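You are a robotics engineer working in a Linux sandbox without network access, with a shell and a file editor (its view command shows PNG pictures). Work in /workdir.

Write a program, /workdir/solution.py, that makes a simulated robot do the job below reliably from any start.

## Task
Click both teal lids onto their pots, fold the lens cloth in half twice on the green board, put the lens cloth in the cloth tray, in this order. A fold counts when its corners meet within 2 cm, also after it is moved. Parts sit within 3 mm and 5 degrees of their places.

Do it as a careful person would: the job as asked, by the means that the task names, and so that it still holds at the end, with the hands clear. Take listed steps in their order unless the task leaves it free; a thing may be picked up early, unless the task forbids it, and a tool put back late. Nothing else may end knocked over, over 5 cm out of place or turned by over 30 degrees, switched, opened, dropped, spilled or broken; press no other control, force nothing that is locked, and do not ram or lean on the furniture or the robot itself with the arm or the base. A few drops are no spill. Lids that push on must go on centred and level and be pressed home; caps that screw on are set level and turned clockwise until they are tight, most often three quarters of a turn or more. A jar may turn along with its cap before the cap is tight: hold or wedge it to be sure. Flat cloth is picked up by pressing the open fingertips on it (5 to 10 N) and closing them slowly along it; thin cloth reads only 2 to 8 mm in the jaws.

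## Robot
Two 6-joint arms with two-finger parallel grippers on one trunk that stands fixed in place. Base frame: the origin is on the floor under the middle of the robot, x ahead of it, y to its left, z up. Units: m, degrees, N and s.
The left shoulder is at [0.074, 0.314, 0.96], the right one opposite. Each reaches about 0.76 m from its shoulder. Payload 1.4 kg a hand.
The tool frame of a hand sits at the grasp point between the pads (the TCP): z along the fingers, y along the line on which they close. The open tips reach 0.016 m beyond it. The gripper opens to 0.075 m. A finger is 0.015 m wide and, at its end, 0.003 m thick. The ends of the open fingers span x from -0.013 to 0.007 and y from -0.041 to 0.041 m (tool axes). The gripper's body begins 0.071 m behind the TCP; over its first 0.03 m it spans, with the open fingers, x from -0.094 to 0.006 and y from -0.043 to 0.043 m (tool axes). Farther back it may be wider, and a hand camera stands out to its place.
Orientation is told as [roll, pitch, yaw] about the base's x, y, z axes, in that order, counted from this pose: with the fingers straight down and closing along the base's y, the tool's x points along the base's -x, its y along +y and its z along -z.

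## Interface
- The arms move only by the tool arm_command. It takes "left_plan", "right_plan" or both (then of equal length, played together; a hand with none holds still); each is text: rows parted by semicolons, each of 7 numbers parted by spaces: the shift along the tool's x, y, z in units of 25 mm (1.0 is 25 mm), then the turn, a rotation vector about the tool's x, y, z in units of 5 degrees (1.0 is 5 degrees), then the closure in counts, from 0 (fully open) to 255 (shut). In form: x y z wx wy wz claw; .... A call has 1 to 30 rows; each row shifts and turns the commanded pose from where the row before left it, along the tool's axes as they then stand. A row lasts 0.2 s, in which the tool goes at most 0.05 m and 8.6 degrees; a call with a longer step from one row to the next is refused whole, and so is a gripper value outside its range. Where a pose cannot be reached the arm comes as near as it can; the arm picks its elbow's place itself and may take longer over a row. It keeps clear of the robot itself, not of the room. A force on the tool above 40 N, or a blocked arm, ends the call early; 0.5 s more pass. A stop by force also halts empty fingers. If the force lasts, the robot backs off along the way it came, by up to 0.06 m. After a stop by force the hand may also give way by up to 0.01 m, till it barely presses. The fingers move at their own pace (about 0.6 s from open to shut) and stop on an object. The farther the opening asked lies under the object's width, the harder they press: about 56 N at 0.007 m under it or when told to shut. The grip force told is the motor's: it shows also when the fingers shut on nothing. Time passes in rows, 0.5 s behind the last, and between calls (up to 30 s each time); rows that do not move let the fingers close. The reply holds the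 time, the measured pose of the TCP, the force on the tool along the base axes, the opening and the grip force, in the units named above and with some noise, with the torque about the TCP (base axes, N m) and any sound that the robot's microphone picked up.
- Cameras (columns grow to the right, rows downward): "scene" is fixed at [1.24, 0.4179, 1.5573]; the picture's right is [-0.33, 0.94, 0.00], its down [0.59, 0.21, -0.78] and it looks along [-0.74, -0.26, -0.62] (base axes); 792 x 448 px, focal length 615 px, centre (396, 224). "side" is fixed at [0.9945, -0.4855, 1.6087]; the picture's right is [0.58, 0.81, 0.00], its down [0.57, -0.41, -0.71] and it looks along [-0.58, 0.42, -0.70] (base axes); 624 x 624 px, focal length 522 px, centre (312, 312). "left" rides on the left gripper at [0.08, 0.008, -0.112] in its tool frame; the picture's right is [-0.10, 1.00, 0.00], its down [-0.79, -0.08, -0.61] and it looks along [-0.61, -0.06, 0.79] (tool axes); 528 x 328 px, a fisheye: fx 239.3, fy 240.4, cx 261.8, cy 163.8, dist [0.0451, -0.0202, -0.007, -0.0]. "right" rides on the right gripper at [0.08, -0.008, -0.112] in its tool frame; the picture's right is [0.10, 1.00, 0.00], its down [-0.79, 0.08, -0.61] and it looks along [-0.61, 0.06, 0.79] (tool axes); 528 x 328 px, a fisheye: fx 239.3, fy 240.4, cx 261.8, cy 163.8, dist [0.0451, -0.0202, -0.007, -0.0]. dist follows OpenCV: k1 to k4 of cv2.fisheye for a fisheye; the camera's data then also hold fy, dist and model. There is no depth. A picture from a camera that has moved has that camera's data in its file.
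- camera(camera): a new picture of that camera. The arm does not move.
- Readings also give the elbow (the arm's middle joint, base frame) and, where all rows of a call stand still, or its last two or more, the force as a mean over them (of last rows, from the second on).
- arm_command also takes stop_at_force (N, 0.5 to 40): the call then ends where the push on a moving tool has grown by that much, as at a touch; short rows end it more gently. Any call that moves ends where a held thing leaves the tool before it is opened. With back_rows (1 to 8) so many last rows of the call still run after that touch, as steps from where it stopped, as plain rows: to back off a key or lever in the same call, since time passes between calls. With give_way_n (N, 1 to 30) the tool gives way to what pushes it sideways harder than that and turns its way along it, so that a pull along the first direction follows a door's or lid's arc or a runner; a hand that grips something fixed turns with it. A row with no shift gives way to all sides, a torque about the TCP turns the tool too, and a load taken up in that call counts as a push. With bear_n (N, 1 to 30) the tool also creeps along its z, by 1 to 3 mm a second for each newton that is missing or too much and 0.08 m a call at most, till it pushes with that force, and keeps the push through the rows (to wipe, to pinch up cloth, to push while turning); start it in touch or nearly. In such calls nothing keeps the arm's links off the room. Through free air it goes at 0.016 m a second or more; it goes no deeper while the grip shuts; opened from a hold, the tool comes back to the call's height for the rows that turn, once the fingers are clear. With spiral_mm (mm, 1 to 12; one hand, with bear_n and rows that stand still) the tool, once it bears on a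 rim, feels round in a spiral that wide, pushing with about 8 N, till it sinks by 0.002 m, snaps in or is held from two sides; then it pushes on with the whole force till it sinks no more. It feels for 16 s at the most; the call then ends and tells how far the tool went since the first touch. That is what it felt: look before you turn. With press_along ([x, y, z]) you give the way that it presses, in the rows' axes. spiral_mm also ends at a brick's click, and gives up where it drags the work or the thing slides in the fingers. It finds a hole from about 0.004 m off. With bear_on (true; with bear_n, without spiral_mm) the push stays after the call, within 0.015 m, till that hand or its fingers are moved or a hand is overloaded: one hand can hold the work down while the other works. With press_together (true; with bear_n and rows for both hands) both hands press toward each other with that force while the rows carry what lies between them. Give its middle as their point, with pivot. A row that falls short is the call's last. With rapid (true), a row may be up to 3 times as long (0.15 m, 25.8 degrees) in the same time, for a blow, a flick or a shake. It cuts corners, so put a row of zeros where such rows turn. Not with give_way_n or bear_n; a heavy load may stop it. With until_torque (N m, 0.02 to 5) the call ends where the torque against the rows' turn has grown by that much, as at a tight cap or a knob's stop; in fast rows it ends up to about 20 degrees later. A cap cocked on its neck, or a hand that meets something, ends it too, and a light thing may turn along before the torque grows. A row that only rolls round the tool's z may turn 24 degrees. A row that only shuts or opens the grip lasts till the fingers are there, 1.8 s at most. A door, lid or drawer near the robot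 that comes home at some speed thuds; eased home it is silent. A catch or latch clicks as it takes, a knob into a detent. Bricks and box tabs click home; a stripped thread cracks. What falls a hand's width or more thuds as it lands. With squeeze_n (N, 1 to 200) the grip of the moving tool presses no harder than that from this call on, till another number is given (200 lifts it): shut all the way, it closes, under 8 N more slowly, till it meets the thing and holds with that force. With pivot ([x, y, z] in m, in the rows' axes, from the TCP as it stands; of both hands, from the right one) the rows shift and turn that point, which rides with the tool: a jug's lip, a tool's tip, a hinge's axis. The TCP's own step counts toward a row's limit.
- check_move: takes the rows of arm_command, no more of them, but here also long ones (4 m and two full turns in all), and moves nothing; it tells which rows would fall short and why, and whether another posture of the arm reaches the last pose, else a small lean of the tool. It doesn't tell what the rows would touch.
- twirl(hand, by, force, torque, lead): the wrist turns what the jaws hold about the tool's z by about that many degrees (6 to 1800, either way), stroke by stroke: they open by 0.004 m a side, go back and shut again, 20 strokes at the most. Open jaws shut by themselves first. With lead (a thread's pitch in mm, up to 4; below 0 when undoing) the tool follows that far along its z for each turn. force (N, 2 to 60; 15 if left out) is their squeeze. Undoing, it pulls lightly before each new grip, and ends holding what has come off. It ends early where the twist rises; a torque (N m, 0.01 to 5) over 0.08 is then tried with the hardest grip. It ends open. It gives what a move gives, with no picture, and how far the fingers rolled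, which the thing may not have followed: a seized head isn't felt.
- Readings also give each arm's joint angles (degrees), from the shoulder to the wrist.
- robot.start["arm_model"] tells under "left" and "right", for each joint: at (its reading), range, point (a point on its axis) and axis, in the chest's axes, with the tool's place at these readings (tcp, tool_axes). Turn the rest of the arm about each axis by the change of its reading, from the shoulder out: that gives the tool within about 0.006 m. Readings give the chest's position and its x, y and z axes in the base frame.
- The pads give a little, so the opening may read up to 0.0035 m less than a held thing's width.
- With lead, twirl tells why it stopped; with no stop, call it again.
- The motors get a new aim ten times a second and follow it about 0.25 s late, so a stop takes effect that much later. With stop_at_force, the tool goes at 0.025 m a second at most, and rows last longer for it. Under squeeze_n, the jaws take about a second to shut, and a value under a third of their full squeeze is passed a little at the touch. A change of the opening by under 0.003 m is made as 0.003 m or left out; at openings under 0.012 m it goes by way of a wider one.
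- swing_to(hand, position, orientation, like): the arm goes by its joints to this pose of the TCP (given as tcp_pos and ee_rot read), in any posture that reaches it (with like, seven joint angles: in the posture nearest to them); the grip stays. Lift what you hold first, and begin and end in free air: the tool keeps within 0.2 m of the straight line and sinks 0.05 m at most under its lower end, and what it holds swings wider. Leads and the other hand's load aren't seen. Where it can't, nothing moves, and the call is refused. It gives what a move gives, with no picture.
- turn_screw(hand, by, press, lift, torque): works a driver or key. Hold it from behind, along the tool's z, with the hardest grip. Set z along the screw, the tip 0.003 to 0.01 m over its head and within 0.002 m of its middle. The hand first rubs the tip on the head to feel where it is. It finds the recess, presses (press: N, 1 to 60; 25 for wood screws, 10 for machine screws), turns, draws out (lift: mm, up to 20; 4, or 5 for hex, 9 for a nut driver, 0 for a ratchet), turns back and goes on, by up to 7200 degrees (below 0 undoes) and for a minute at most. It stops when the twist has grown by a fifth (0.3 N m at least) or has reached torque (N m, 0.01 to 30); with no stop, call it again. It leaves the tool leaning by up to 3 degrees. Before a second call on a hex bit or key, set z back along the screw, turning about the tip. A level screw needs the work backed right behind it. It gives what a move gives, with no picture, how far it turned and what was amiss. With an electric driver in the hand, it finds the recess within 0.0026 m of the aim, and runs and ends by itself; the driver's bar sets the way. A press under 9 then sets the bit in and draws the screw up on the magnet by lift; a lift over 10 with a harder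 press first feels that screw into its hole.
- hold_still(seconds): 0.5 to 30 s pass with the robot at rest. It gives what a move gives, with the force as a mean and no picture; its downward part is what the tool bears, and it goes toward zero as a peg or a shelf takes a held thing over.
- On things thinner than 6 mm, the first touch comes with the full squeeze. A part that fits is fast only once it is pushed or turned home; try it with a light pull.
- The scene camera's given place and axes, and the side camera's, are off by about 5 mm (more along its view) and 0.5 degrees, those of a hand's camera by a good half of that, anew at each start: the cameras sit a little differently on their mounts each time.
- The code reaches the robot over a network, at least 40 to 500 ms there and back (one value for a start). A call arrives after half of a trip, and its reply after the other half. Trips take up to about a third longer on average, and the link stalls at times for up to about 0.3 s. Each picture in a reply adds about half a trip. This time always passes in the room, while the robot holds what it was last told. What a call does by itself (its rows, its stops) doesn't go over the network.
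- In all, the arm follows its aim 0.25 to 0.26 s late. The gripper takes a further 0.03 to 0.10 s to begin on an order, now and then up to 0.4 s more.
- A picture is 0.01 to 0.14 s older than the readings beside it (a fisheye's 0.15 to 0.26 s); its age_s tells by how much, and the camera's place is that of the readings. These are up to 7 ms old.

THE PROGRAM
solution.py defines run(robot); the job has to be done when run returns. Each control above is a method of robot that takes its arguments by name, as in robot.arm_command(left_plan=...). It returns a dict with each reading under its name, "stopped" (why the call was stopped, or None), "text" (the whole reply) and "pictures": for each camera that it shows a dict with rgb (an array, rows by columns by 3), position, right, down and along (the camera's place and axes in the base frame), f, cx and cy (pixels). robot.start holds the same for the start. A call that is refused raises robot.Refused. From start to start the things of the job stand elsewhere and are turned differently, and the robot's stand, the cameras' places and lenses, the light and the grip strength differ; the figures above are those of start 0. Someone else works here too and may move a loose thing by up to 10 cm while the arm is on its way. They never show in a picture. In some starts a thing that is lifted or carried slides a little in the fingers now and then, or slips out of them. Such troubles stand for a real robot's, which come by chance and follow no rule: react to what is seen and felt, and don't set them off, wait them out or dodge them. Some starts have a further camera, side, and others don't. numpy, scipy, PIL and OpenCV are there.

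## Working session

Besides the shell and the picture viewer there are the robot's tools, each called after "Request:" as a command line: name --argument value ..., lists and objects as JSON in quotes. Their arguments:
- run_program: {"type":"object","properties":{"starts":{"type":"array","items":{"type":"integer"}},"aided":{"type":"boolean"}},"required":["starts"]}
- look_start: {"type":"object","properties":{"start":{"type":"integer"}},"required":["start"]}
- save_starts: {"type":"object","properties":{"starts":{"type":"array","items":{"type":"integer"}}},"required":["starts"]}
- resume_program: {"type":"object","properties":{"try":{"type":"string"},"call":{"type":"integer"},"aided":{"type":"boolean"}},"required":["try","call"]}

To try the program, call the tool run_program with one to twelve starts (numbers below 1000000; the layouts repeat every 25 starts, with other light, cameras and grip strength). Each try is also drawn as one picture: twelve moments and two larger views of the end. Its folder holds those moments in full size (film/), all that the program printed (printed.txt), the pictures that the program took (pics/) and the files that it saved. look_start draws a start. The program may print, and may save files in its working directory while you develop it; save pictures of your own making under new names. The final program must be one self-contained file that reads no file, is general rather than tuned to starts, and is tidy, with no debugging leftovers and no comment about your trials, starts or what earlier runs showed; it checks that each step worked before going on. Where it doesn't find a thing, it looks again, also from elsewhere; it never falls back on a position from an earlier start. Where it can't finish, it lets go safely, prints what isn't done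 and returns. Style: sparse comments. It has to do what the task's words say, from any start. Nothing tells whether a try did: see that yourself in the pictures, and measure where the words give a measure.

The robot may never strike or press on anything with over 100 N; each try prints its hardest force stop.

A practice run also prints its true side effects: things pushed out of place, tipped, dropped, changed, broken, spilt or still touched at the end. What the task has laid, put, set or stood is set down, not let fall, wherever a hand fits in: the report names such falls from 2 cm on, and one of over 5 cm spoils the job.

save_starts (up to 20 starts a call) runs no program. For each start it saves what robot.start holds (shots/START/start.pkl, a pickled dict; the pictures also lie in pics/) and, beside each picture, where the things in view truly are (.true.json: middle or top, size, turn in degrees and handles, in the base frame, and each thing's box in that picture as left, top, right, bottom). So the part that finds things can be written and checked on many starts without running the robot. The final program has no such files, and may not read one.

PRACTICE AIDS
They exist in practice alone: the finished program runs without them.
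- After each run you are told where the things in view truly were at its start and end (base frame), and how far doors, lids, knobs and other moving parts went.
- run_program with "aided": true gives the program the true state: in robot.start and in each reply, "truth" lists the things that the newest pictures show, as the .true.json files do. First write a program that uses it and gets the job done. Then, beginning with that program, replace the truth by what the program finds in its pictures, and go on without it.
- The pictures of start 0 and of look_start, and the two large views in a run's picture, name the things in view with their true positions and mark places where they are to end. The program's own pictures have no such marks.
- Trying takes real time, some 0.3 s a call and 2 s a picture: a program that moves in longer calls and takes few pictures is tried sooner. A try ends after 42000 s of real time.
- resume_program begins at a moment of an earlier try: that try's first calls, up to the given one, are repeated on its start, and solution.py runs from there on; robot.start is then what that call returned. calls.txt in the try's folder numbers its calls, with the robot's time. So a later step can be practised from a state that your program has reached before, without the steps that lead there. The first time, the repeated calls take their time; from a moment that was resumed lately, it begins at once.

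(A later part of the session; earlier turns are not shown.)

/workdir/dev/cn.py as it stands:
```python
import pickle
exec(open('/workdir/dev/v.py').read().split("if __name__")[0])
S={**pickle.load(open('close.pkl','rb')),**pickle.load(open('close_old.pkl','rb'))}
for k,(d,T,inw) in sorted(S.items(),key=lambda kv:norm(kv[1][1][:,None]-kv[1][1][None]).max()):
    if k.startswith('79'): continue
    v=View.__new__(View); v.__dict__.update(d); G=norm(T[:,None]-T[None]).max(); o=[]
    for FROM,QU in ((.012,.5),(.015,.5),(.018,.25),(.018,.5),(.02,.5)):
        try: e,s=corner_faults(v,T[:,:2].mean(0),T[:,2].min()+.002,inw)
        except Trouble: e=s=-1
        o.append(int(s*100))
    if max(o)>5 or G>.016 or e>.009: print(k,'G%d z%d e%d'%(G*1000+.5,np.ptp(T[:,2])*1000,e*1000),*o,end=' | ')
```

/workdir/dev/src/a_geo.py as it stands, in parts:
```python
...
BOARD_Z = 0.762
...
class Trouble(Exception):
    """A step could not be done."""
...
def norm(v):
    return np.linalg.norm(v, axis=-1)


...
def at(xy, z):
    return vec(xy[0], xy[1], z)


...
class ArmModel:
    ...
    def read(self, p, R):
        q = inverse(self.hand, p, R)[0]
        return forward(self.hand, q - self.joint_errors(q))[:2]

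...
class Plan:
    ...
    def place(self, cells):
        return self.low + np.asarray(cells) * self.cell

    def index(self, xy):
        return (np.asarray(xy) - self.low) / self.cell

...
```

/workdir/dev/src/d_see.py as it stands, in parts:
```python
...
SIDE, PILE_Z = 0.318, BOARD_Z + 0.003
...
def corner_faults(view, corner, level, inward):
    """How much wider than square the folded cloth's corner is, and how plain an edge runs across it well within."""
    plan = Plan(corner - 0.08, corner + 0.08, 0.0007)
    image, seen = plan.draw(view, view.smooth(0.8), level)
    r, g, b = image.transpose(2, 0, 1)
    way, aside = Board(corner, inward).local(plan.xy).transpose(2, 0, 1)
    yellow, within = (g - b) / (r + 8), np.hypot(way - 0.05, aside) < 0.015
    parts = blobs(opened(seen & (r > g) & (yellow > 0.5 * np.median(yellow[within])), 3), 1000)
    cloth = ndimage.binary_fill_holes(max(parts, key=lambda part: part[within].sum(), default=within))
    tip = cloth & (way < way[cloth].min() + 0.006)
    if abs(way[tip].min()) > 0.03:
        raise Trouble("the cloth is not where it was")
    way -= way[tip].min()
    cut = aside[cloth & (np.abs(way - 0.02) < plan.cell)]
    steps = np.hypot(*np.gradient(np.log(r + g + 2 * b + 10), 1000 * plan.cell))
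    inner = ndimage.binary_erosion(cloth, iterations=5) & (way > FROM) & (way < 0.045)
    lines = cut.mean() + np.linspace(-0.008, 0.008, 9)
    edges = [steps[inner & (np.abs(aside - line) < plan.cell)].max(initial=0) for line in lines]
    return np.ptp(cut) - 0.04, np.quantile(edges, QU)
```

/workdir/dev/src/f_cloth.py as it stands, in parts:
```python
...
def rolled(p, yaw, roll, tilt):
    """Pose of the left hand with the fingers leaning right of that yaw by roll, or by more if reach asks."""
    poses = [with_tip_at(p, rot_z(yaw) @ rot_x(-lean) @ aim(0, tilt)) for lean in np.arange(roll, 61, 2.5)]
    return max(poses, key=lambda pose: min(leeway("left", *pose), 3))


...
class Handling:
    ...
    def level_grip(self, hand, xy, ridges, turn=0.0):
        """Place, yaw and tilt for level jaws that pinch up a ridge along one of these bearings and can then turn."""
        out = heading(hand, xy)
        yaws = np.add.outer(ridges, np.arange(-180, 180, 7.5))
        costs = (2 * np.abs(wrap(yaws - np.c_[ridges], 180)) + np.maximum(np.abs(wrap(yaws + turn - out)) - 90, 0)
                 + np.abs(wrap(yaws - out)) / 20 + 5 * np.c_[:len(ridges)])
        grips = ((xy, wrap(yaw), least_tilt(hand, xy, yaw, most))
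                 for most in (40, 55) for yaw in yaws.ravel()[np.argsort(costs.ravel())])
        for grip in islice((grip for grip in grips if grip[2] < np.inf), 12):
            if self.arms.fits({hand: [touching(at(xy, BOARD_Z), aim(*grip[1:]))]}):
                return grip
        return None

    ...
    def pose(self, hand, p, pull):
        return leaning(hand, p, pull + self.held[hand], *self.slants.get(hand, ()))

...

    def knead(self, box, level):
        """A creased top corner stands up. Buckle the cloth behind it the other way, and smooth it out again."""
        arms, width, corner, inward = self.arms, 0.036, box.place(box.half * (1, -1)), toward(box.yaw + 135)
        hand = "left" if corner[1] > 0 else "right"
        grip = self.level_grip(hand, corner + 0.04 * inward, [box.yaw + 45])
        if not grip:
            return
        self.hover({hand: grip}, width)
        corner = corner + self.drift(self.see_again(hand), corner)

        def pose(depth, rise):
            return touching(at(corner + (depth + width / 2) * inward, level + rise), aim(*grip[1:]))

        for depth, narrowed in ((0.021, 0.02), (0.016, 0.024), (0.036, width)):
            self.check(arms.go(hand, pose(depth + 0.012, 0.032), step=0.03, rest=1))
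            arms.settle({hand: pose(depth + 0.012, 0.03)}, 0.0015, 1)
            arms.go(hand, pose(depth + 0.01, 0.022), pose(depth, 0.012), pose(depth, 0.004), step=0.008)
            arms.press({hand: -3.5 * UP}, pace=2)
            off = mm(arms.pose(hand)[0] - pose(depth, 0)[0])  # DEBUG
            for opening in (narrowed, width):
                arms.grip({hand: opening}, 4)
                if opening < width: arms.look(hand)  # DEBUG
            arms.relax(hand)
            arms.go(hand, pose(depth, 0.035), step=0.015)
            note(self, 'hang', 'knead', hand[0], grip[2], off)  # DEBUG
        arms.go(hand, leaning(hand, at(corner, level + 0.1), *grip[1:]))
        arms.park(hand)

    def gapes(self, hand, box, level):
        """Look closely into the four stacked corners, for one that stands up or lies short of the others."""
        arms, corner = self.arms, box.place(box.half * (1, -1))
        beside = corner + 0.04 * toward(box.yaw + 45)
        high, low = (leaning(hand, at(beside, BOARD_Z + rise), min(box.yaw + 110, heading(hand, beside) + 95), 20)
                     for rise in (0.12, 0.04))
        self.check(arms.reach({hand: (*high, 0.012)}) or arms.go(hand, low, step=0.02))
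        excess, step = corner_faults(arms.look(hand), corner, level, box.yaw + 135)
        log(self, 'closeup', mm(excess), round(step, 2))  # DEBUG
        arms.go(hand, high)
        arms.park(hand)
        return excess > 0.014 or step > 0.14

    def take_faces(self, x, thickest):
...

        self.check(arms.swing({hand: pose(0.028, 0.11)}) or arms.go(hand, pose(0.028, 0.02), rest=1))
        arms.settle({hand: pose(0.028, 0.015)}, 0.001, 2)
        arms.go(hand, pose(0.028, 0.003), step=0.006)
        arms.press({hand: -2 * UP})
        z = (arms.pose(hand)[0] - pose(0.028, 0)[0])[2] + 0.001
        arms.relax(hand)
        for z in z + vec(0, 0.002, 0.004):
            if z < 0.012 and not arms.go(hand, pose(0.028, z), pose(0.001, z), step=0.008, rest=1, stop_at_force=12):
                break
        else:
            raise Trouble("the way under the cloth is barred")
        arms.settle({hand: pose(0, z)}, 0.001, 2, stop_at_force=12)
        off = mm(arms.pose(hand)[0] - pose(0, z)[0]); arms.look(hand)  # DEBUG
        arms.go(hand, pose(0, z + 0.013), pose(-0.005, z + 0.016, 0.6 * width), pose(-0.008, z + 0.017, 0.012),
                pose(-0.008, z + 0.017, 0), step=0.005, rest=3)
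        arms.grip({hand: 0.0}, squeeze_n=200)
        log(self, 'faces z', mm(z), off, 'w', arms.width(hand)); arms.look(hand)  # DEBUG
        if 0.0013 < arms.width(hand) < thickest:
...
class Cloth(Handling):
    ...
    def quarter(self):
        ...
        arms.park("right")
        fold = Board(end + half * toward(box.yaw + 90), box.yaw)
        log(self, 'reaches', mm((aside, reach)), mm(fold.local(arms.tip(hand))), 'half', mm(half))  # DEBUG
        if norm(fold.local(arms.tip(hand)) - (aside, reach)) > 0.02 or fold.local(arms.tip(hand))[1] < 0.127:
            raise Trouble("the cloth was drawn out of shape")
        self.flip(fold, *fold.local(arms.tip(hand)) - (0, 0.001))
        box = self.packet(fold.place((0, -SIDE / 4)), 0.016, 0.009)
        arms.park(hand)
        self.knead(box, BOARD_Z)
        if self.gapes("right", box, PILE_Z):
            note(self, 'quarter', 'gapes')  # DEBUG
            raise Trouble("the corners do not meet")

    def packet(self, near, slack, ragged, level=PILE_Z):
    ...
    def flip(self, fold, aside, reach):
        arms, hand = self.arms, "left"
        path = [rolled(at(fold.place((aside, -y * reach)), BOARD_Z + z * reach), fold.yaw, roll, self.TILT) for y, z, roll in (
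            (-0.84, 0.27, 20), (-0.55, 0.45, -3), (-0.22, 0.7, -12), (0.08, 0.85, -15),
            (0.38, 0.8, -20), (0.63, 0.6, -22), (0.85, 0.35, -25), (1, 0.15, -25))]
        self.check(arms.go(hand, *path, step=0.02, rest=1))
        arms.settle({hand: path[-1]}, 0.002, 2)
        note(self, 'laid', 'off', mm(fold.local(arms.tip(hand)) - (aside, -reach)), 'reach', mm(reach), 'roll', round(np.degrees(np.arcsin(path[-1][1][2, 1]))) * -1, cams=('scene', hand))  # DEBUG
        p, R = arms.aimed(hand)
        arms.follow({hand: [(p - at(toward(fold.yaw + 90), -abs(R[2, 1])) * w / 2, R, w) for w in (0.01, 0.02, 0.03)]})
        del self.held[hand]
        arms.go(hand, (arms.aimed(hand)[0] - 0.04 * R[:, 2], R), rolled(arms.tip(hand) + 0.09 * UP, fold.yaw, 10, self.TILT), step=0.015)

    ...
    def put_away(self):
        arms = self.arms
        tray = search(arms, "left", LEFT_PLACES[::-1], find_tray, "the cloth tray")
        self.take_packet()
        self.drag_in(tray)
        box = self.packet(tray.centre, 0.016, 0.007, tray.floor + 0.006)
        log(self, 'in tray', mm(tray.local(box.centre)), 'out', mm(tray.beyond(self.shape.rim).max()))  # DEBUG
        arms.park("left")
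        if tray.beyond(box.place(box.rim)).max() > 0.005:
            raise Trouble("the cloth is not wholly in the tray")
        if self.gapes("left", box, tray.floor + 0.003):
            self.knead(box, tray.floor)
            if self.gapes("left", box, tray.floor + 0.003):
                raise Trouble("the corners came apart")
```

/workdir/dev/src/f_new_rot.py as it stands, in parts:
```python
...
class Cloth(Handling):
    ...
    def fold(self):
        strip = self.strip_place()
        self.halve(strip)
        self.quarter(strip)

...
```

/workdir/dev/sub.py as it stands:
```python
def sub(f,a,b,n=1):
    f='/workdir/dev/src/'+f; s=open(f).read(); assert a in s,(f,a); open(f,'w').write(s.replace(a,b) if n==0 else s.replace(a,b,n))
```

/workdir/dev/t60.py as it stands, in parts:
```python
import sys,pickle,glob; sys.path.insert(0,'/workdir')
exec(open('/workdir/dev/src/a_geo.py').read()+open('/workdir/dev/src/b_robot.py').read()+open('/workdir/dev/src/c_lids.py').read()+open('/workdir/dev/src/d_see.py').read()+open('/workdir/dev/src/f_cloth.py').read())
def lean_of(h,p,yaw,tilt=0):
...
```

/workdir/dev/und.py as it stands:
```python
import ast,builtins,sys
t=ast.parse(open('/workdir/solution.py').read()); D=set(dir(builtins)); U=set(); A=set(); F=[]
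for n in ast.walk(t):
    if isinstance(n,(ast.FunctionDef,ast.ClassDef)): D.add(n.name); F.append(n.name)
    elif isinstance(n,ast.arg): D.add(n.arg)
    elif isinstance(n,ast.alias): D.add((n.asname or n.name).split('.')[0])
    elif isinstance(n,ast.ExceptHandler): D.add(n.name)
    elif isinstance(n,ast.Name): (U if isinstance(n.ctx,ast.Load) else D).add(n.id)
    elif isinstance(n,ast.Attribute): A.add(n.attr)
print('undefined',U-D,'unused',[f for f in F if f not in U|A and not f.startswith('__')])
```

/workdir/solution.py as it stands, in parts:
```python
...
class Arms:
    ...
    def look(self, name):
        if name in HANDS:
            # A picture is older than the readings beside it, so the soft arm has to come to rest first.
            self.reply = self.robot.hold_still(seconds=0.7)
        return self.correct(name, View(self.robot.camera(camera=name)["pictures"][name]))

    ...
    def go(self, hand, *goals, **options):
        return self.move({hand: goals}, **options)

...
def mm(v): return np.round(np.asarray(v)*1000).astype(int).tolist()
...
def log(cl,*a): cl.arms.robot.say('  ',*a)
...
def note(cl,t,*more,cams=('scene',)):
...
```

```bash
cd /workdir/dev; cp src/f_cloth.py src/f_old16.py; cat > p1.py <<'E'
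from sub import sub
s=open('src/d_see.py').read()
a=s.index('    inner = ndimage.binary_erosion')
s=s[:a]+'''    edges = ndimage.binary_erosion(cloth, iterations=5) & (way < 0.045) & (steps > 0.1)
    lines = cut.mean() + np.linspace(-0.008, 0.008, 9)
    return np.ptp(cut) - 0.04, np.median([way[edges & (np.abs(aside - line) < plan.cell)].max(initial=0) for line in lines])
'''
s=s.replace("and how plain an edge runs across it well within.","and how far behind it the top layer is seen to end.")
open('src/d_see.py','w').write(s)
F='f_cloth.py'
sub(F,'''    def gapes(self, hand, box, level):
        """Look closely into the four stacked corners, for one that stands up or lies short of the others."""''','''    def inspect(self, hand, box, level):
        """Look closely into the four stacked corners, for one that stands up or lies beside the others."""''')
sub(F,'''        excess, step = corner_faults(arms.look(hand), corner, level, box.yaw + 135)
        log(self, 'closeup', mm(excess), round(step, 2))  # DEBUG''','''        faults = corner_faults(arms.look(hand), corner, level + 0.003, box.yaw + 135)
        log(self, 'closeup', *mm(faults))  # DEBUG''')
sub(F,'''        return excess > 0.014 or step > 0.14
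''','''        return faults

    def close_corners(self, hand, box, level, widest):
        for allowed, depth in ((0.015, 0.021), (0.018, 0.028), (0.018, None)):
            excess, shortfall = self.inspect(hand, box, level)
            if shortfall < allowed and excess < widest:
                return
            if shortfall < allowed or not depth:
                raise Trouble("the corners do not meet")
            self.knead(box, level, depth)
''')
sub(F,'def knead(self, box, level):','def knead(self, box, level, first):')
sub(F,'((0.021, 0.02), (0.016, 0.024), (0.036, width))','((first, 0.02), (0.7 * first, 0.024), (0.036, width))')
sub(F,'''        self.knead(box, BOARD_Z)
        if self.gapes("right", box, PILE_Z):
            note(self, 'quarter', 'gapes')  # DEBUG
            raise Trouble("the corners do not meet")
''','''        self.close_corners("right", box, BOARD_Z, 0.012)
''')
sub(F,'''        if self.gapes("left", box, tray.floor + 0.003):
            self.knead(box, tray.floor)
            if self.gapes("left", box, tray.floor + 0.003):
                raise Trouble("the corners came apart")
''','''        self.close_corners("left", box, tray.floor, 0.0095)
''')
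sub(F,'for most in (40, 55)','for most in (40, 47.5)')
sub(F,'''            if z < 0.012 and not arms.go(hand, pose(0.028, z), pose(0.001, z), step=0.008, rest=1, stop_at_force=12):
                break
''','''            stopped = z > 0.012 or arms.go(hand, pose(0.028, z), pose(0.001, z), step=0.008, rest=1, stop_at_force=12)
            if not stopped or norm(arms.pose(hand)[0] - pose(0, z)[0]) < 0.006:
                break
''')
sub(F,'''        arms, hand = self.arms, "left"
        path = [rolled(''','''        arms, hand = self.arms, "left"
        # Fingers that cannot lean over at the end lay the cloth out farther.
        reach -= 0.011 * (0.42 - rolled(at(fold.place((aside, -reach)), BOARD_Z + 0.02), fold.yaw, -25, self.TILT)[1][2, 1])
        path = [rolled(''')
E
PYTHONPATH=. python3 p1.py; sed -i 's/in ((.012,.5).*:$/in ((0,0),):/; s/int(s\*100)/int(s*1000)/; s/max(o)>5/max(o)>12/; s/print(k,/print(/' cn.py; python3 cn.py; echo; python3 - <<'E'
import json
for l in open('/workdir/runs/188_start23/log.jsonl'):
    d=json.loads(l)
    if 465<d['n']<473 and 'left_tcp_pos' in d: print(d['n'],d['left_tcp_pos'],d['left_force'])
E
./fin; python3 und.py; wc /workdir/solution.py; awk 'length>125' /workdir/solution.py | wc -l; cat src/a_geo.py | sed -n 1,60p
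```

```text
G7 z2 e6 15 | G7 z4 e4 14 | G9 z3 e11 0 | G13 z10 e2 16 | G13 z9 e10 17 | G13 z7 e9 0 | G13 z9 e2 15 | G13 z12 e5 14 | G14 z13 e5 18 | G14 z13 e7 16 | G15 z12 e7 16 | G15 z1 e9 0 | G16 z6 e9 9 | G16 z8 e6 0 | G17 z16 e7 25 | G17 z6 e12 7 | G17 z11 e6 9 | G18 z3 e4 0 | G19 z4 e10 0 | G19 z16 e0 27 | G19 z14 e10 18 | G19 z11 e7 27 | G19 z2 e7 4 | G20 z2 e9 0 | G20 z18 e7 24 | G21 z19 e8 27 | G22 z15 e6 22 | G22 z7 e10 5 | G22 z7 e11 0 | G23 z20 e5 23 | G23 z16 e3 31 | G23 z16 e4 19 | G24 z7 e24 17 | G26 z13 e6 22 | G32 z16 e3 41 | G53 z19 e7 17 | G69 z10 e24 25 | 
466 [0.4245, 0.0569, 0.7956] [-3.0, 1.5, 5.9]
467 [0.4235, 0.0565, 0.7948] [-2.6, 2.0, 6.2]
468 [0.4253, 0.0574, 0.7962] [-0.6, -0.3, -0.2]
469 [0.425, 0.0561, 0.7962] [0.0, -1.1, 0.9]
470 [0.425, 0.0553, 0.7967] [-0.1, 0.1, -0.1]
471 [0.4229, 0.0513, 0.7963] [-0.1, 0.5, 1.1]
built final
undefined set() unused []
 1812 10542 86065 /workdir/solution.py
12
"""Click both lids onto their pots, spread and fold the lens cloth twice, and lay it in its tray."""
import re
from contextlib import suppress
from itertools import combinations, islice

import cv2
import numpy as np
from scipy import ndimage
from scipy.optimize import least_squares
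from scipy.spatial.transform import Rotation

HANDS = ("left", "right")
OTHER = {"left": "right", "right": "left"}

# Sizes of the bench and of the things on it, in metres.
TABLE_Z = 0.750
BOARD_Z = 0.762
BOARD_HALF = np.array([0.17, 0.18])

# The arm's geometry; the fingertips are given in the tool frame.
BASE = {"left": np.array([0.06, 0.3, 0.96]), "right": np.array([0.06, -0.3, 0.96])}
SHOULDER, UPPER_ARM, FOREARM, WRIST, ELBOW_ZERO = 0.02, 0.264, 0.2522, 0.074, 13.77
TOOL = np.array([0.044, 0.0, 0.1667])
TIP = np.array([-0.003, 0.0, 0.016])
FULL_WIDTH = 0.075
STIFFNESS = np.array([80, 80, 80, 10, 10, 10])  # N m a radian

UP = np.array([0.0, 0.0, 1.0])
DOWN = np.diag([-1.0, 1.0, -1.0])


class Trouble(Exception):
    """A step could not be done."""


# ---------------------------------------------------------------- geometry

def vec(*values):
    return np.array(values, float)


def norm(v):
    return np.linalg.norm(v, axis=-1)


def unit(v):
    v = np.asarray(v, float)
    return v / (norm(v)[..., None] + 1e-12)


def at(xy, z):
    return vec(xy[0], xy[1], z)


def across(v):
    return vec(-v[1], v[0])


def bearing(v):
    return np.degrees(np.arctan2(v[1], v[0]))
```

```bash
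cd /workdir/dev; sed -n '60,378p' src/c_lids.py
```

```text
def pots_in(view):
    return round_tops(view, POT_Z, POT_RADIUS, lambda a, b: (np.abs(a) < 0.17) & (b > -0.22))


def fit_round(view, top, axes, radius, height, spread):
    """Fit a short cylinder's rims to edges; returns its top's middle, its axes and the share of rim found.

    spread tells how far it may lie from the guess along its three axes (m) and about its first two (radians).
    """
    image = view.smooth(0.6)
    outward = np.c_[toward(np.arange(0, 360, 4)).T, np.zeros(90)]
    facing = outward[outward[:, :2] @ unit((axes.T @ (view.p - top))[:2]) > (0.4 if height else 1)]
    own = np.r_[radius * outward, radius * facing - height * UP]
    ahead = own + 0.001 * np.cross(UP, np.r_[outward, facing])

    def pose(x):
        return top + axes @ (x[:3] * spread[:3]), axes @ rot_exp(np.r_[x[3:] * spread[3:], 0])

    def pixels(x, points=own):
        p, R = pose(x)
        return view.pixel(p + points @ R.T)

    x = np.zeros(5)
    for reach in (6, 4, 2.5, 2):
        guess, steps = pixels(x), np.arange(-reach, reach + 0.01, 0.25)
        normal = unit(pixels(x, ahead) - guess)[:, ::-1] * vec(-1, 1)
        lines, half = guess[:, None] + steps[:, None] * normal[:, None], 0.5 * normal[:, None]
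        slope = norm(np.stack([view.sample(image[..., k], lines + half) - view.sample(image[..., k], lines - half)
                               for k in range(3)], -1))
        nearest = steps[(slope * np.exp(-0.5 * (steps / reach) ** 2)).argmax(1)]
        slope *= np.abs(steps - nearest[:, None]) < 0.8
        offset = steps[slope.argmax(1)]
        found = (np.abs(offset) < reach - 0.1) & (slope.max(1) > 3) & view.inside(guess)

        def misses(x):
            return (((pixels(x) - guess) * normal).sum(1) - offset) * found

        x = least_squares(lambda x: np.r_[reach / 4 * np.arctan(4 * misses(x) / reach), 0.7 * x], x).x
    return (*pose(x), np.mean(found & (np.abs(misses(x)) < 0.8)))


def close_up(view, near, z, lid):
    """Top of the lid or bare pot that a hand's picture shows nearest to where it was thought to be."""
    size = (LID_RADIUS, LID_HEIGHT) if lid else (POT_RADIUS, 0)
    for xy in sorted(lids_in(view, z) if lid else pots_in(view), key=lambda xy: norm(xy - near)):
        top, _, share = fit_round(view, at(xy, z), np.eye(3), *size, vec(0.008, 0.008, 0.005, 0.01, 0.01))
        if share > 0.6 and abs(top[2] - z) < 0.016 and norm(xy - near) < 0.15:
            return top if lid else view.on_level(view.pixel(top), z)
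    return None


def views(arms, hand, places):
    """Pictures from the fixed cameras with the hand out of their way, then from the hand over these places."""
    arms.park(hand)
    for name in arms.fixed:
        yield arms.look(name)
    for xy in places:
        arms.swing({hand: overhead(arms, hand, at(xy, TABLE_Z), 0.32)}, rest=2)
        yield arms.look(hand)


def overhead(arms, hand, target, height):
    """A pose in reach from which the hand's camera sees target from as straight above as it can."""
    shift, turn = arms.models[hand].camera_mount()
    now, clear = inverse(hand, *arms.aimed(hand))[0], unit(vec(0, -0.38, 1))
    own = np.c_[vec(1, 0, 0), np.cross(clear, vec(1, 0, 0)), clear]
    for back in np.arange(0, 0.5, 0.03):
        eye = target + at(-back * toward(heading(hand, target)), height)
        along, poses = unit(target - eye), []
        for yaw in range(-180, 180, 15):
            right = unit(np.cross(at(toward(yaw), 0), along))
            R = np.c_[right, np.cross(along, right), along] @ own.T @ turn.T
            if leeway(hand, eye - R @ shift, R) > 2:
                poses.append((eye - R @ shift, R))
        for pose in sorted(poses, key=lambda pose: np.abs(inverse(hand, *pose)[0] - now).max())[:2]:
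            if arms.fits({hand: [pose]}):
                return pose
    raise Trouble("a place to be looked at is out of reach")


LEFT_PLACES = [(0.47, 0.2), (0.42, 0.35), (0.45, 0.05), (0.6, 0.25), (0.47, 0.5)]


def search(arms, hand, places, finder, what):
    for view in views(arms, hand, places):
        found = finder(view)
        if found is not None:
            return found
    raise Trouble(what + " could not be found")


# ---------------------------------------------------------------- putting the lids on

class Lids:
    """Takes each lid with the left hand, leaning as far as its pot's distance asks, and presses it home."""

    hand = "left"
    OPEN = 0.068

    def __init__(self, arms, board):
        self.arms, self.board = arms, board
        self.set_on, self.pressed = 0, []
        self.holder = self.taken_from = None
        self.held = None  # The middle of the lid's top, and its axes, in the tool frame.

    def run(self):
        for _ in range(12):
            bare, covered, loose = self.survey()
            if len(covered) < len(self.pressed):
                self.pressed = [xy for xy in self.pressed if any(norm(xy - p) < 0.03 for p in covered)]
            if len(covered) > len(self.pressed):
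                self.press_again(max(covered, key=lambda xy: sum(norm(xy - p) for p in self.pressed)))
            elif bare:
                tilt = self.tilt_for(bare[0])
                top = at(loose[0], self.board.height(loose[0]) + LID_HEIGHT)
                if self.take(top, tilt, bare + covered + loose[1:]):
                    self.put_on(bare[0], tilt)
            else:
                return
        raise Trouble("a lid would not go onto its pot")

    def reaches(self, pot, tilt, margin):
        R = aim(heading(self.hand, pot), tilt)
        return all(leeway(self.hand, *self.over(at(pot, HOME_Z) + self.raised(pot, rise, tilt), R)) > margin
                   for rise in (0, 0.016, 0.075))

    def raised(self, pot, rise, tilt):
        """The way up from a pot; where the arm is stretched, it leads back as well."""
        return at(-0.3 * max(rise - 0.016, 0) * (tilt >= 40) * toward(heading(self.hand, pot)), rise)

    def tilt_for(self, pot):
        return next((tilt for tilt in range(20, 46, 2) if self.reaches(pot, tilt, 4 if tilt < 40 else -6)), 46)

    def survey(self):
        """The bare pots, the farthest first, the covered pots and the loose lids."""
        def doubt(pair):
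            (a, lid_a), (b, lid_b) = pair
            moved = 0 if self.holder is None else norm((a + b) / 2 - self.holder)
            off = abs(norm(a - b) - POT_GAP)
            return off + moved + 0.02 * (lid_a + lid_b) + (off > 0.008) + (lid_a + lid_b > self.set_on)

        pots = None
        for view in views(self.arms, self.hand, LEFT_PLACES):
            tops = [(xy, False) for xy in pots_in(view)] + [(xy, True) for xy in lids_in(view, HOME_Z)]
            pots = min((pair for pair in combinations(tops, 2) if doubt(pair) < 0.2), key=doubt, default=pots)
            if pots:
                bare, covered = ([xy for xy, lid in pots if lid == wanted] for wanted in (False, True))
                loose = [xy for xy in lids_in(view) if all(
                    norm(view.on_level(view.pixel(at(xy, LOOSE_Z)), HOME_Z)[:2] - p) > 0.03 for p in covered)]
                if loose or not bare:
                    self.holder = np.mean(bare + covered, 0)
                    return sorted(bare, key=lambda xy: -norm(xy - BASE[self.hand][:2])), covered, loose
        raise Trouble("a lid or its pot could not be found")

    @staticmethod
    def over(top, R):
        """Pose of the hand about a lid with that top, the fingers' ends just above its lower rim."""
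        sunk = 0.005 * -R[2, 2] + 0.008 * abs(R[2, 0])
        return top + UP * (max(sunk - 0.0045, 0) - LID_HEIGHT / 2) - R @ vec(-0.001, 0, 0.011), R

    def free_aim(self, top, tilt, others):
        """Axes in reach that keep the fingers and the camera off the neighbours."""
        def merit(twist):
            p, R = self.over(top, aim(heading(self.hand, top) + twist, tilt))
            gaps = [0.012]
            for part, size in (((0, 0.04, 0.01), 0.006), ((0, -0.04, 0.01), 0.006), ((0.08, 0, -0.112), 0.04)):
                point = p + R @ part
                if point[2] - size < HOME_Z:
                    gaps += [norm(point[:2] - xy) - LID_RADIUS - size for xy in others]
                if point[2] - size < BOARD_Z and self.board.beyond(top) > 0:
                    gaps.append(self.board.beyond(point) - size)
            reach = min(leeway(self.hand, p + UP * rise, R) for rise in (0, 0.08))
            return min(reach, 1) + 1000 * min(gaps) - abs(twist) / 40

        return aim(heading(self.hand, top) + max(range(-90, 91, 15), key=merit), tilt)

    def take(self, top, tilt, others):
        arms, hand = self.arms, self.hand
        for _ in range(3):
            R = self.free_aim(top, tilt, others)
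            arms.swing({hand: (*self.over(top + 0.08 * UP, R), self.OPEN)}, rest=2)
            seen = close_up(arms.look(hand), top[:2], top[2], lid=True)
            if seen is None:
                return False
            moved, top = norm(seen - top) > 0.02, seen
            if moved:
                continue
            arms.go(hand, self.over(top + 0.02 * UP, R), step=0.03, rest=1)
            seen = close_up(arms.look(hand), top[:2], top[2], lid=True)
            if seen is not None and norm(seen - top) < 0.01:
                break
            arms.go(hand, self.over(top + 0.08 * UP, R))
        else:
            return False
        top = self.taken_from = seen
        arms.settle({hand: self.over(top + 0.015 * UP, R)}, 0.002, 1)
        arms.go(hand, self.over(top, R), step=0.01, rest=1)
        p, Q = arms.pose(hand)
        say_hand(arms, hand, 'at lid'); arms.robot.say('   off', mm(p - self.over(top, R)[0]))  # DEBUG
        self.held = Q.T @ (top - p) * vec(1, 0, 1), Q.T @ rot_z(bearing(Q[:, 1]) - 90)
        arms.grip({hand: 0.0}, squeeze_n=38)
        arms.go(hand, self.over(top + 0.03 * UP, R), self.over(at(top, 0.865), R), step=0.025, rest=1)
        if self.holding():
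            return True
        arms.grip({hand: self.OPEN})
        return False

    def holding(self):
        return 0.044 < self.arms.width(self.hand) < 0.056

    def in_hand(self, view):
        """Where the lid sits in the fingers now; it may have slid."""
        (p, R), (middle, own) = view.tool, self.held
        fits = []
        for shift in ((0, 0, 0), (4, 0, 0), (-4, 0, 0), (0, 0, 4), (0, 0, -4), (9, 0, 0), (-9, 0, 0)):
            fits.append(fit_round(view, p + R @ (middle + own @ shift / 1000), R @ own, LID_RADIUS,
                                  LID_HEIGHT, vec(0.003, 0.003, 0.003, 0.01, 0.1)))
            if fits[-1][2] > 0.7:
                break
        top, axes, share = max(fits, key=lambda fit: fit[2])
        self.arms.robot.say('   in hand', mm(middle), mm(R.T @ (top - p)), np.round(np.degrees(rot_log((R @ own).T @ axes)), 1), round(share, 2), len(fits))  # DEBUG
        return (R.T @ (top - p), R.T @ axes) if share > 0.5 else self.held

    def holding_at(self, top):
        R = rot_z(heading(self.hand, top)) @ self.held[1].T
        return top - R @ self.held[0], R

    def put_on(self, pot, tilt):
        arms, hand = self.arms, self.hand
        for _ in range(5):
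            arms.go(hand, self.holding_at(at(pot, HOME_Z) + self.raised(pot, 0.075, tilt)), step=0.03, rest=2)
            if not self.holding():
                break
            view = arms.look(hand)
            self.held, seen = self.in_hand(view), close_up(view, pot, POT_Z, lid=False)
            if seen is None:
                pot = self.find_pot_again(pot)
                continue
            moved, pot = norm(seen[:2] - pot) > 0.015, seen[:2]
            if not self.reaches(pot, tilt, -13):
                break
            if not moved and self.seat(pot) and self.holding():
                self.press_home((12, 19))
                arms.grip({hand: self.OPEN - 0.004})
                arms.go(hand, self.holding_at(at(pot, HOME_Z) + self.raised(pot, 0.07, tilt)), step=0.025)
                self.set_on += 1
                self.pressed += [pot] * ("snap" in arms.heard)
                return
            arms.press({hand: 0})
        self.set_down()

    def seat(self, pot):
        """Lower the lid till it sinks over the pot's rim; in doubt, a touch off the middle tells the rim's height."""
        arms, hand = self.arms, self.hand

        def height(offset):
            top = at(pot, HOME_Z) + rot_z(heading(hand, pot)) @ at(offset, 0)
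            arms.press({hand: 0})
            arms.go(hand, self.holding_at(top + 0.016 * UP), step=0.025, rest=1)
            arms.settle({hand: self.holding_at(top + 0.014 * UP)}, 0.0007)
            arms.go(hand, self.holding_at(top), step=0.005)
            arms.press({hand: -4 * UP})
            p, R = arms.pose(hand)
            arms.robot.say('   gap', offset, round(((p + R @ self.held[0])[2] - HOME_Z) * 1000, 1), mm(p - self.holding_at(top)[0]), arms.robot.lids())  # DEBUG
            return (p + R @ self.held[0])[2] - HOME_Z

        arms.heard = ""
        if height((0, 0)) < 0.003:
            return True
        rim = height((0, 0.009))
        return any(height(offset) < rim - 0.0045 for offset in ((0, 0), (-0.003, 0), (0.003, 0), (0, -0.003), (0, 0.003)))

    def find_pot_again(self, pot):
        for name in self.arms.fixed:
            for xy in pots_in(self.arms.look(name)):
                if norm(xy - pot) < 0.15:
                    return xy
        return pot - 0.03 * toward(heading(self.hand, pot))

    def press_home(self, forces):
        """Press in steps till the lid snaps; leaning a little with the fingers spares the soft wrist."""
        arms, hand = self.arms, self.hand
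        along = unit(-UP + np.clip(-arms.pose(hand)[1][:, 0][2] - 0.18, 0, 0.2) * at(toward(heading(hand, arms.tip(hand))), 0))
        for force in forces:
            stopped = arms.press({hand: force * along}, pace=2, rest=2)
            say_hand(arms, hand, f'press {force} {arms.heard}')  # DEBUG
            if stopped or "snap" in arms.heard:
                break
        arms.press({hand: 0}, pace=4)

    def press_again(self, pot):
        """A lid that lies on its pot, but was not heard to click, is pressed from above."""
        arms, hand = self.arms, self.hand
        R = aim(heading(hand, pot), self.tilt_for(pot))
        arms.swing({hand: (*self.over(at(pot, HOME_Z) + self.raised(pot, 0.075, self.tilt_for(pot)), R), self.OPEN)})
        top = close_up(arms.look(hand), pot, HOME_Z, lid=True)
        if top is None or norm(top[:2] - pot) > 0.03:
            return
        arms.heard = ""
        arms.go(hand, (*with_tip_at(top + 0.03 * UP, R), 0.02), with_tip_at(top + 0.006 * UP, R), step=0.015)
        arms.settle({hand: with_tip_at(top + 0.006 * UP, R)}, 0.002, 1)
        self.press_home((19, 25, 31, 37))
        arms.go(hand, with_tip_at(top + 0.06 * UP, R))
        if "snap" not in arms.heard:
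            print("A lid was pressed as hard as is safe, but no click was heard.")
        self.pressed.append(pot)

    def set_down(self):
        """Set a lid that would not go on back where it lay."""
        arms, hand = self.arms, self.hand
        if self.held and self.holding():
            p, R = arms.aimed(hand)
            arms.go(hand, (at(p, max(p[2], 0.84)), R), self.holding_at(at(self.taken_from, 0.87)),
                    self.holding_at(self.taken_from), step=0.025, rest=1)
        arms.grip({hand: self.OPEN})
        p, R = arms.aimed(hand)
        arms.go(hand, (at(p, max(p[2], 0.87)), R))
```

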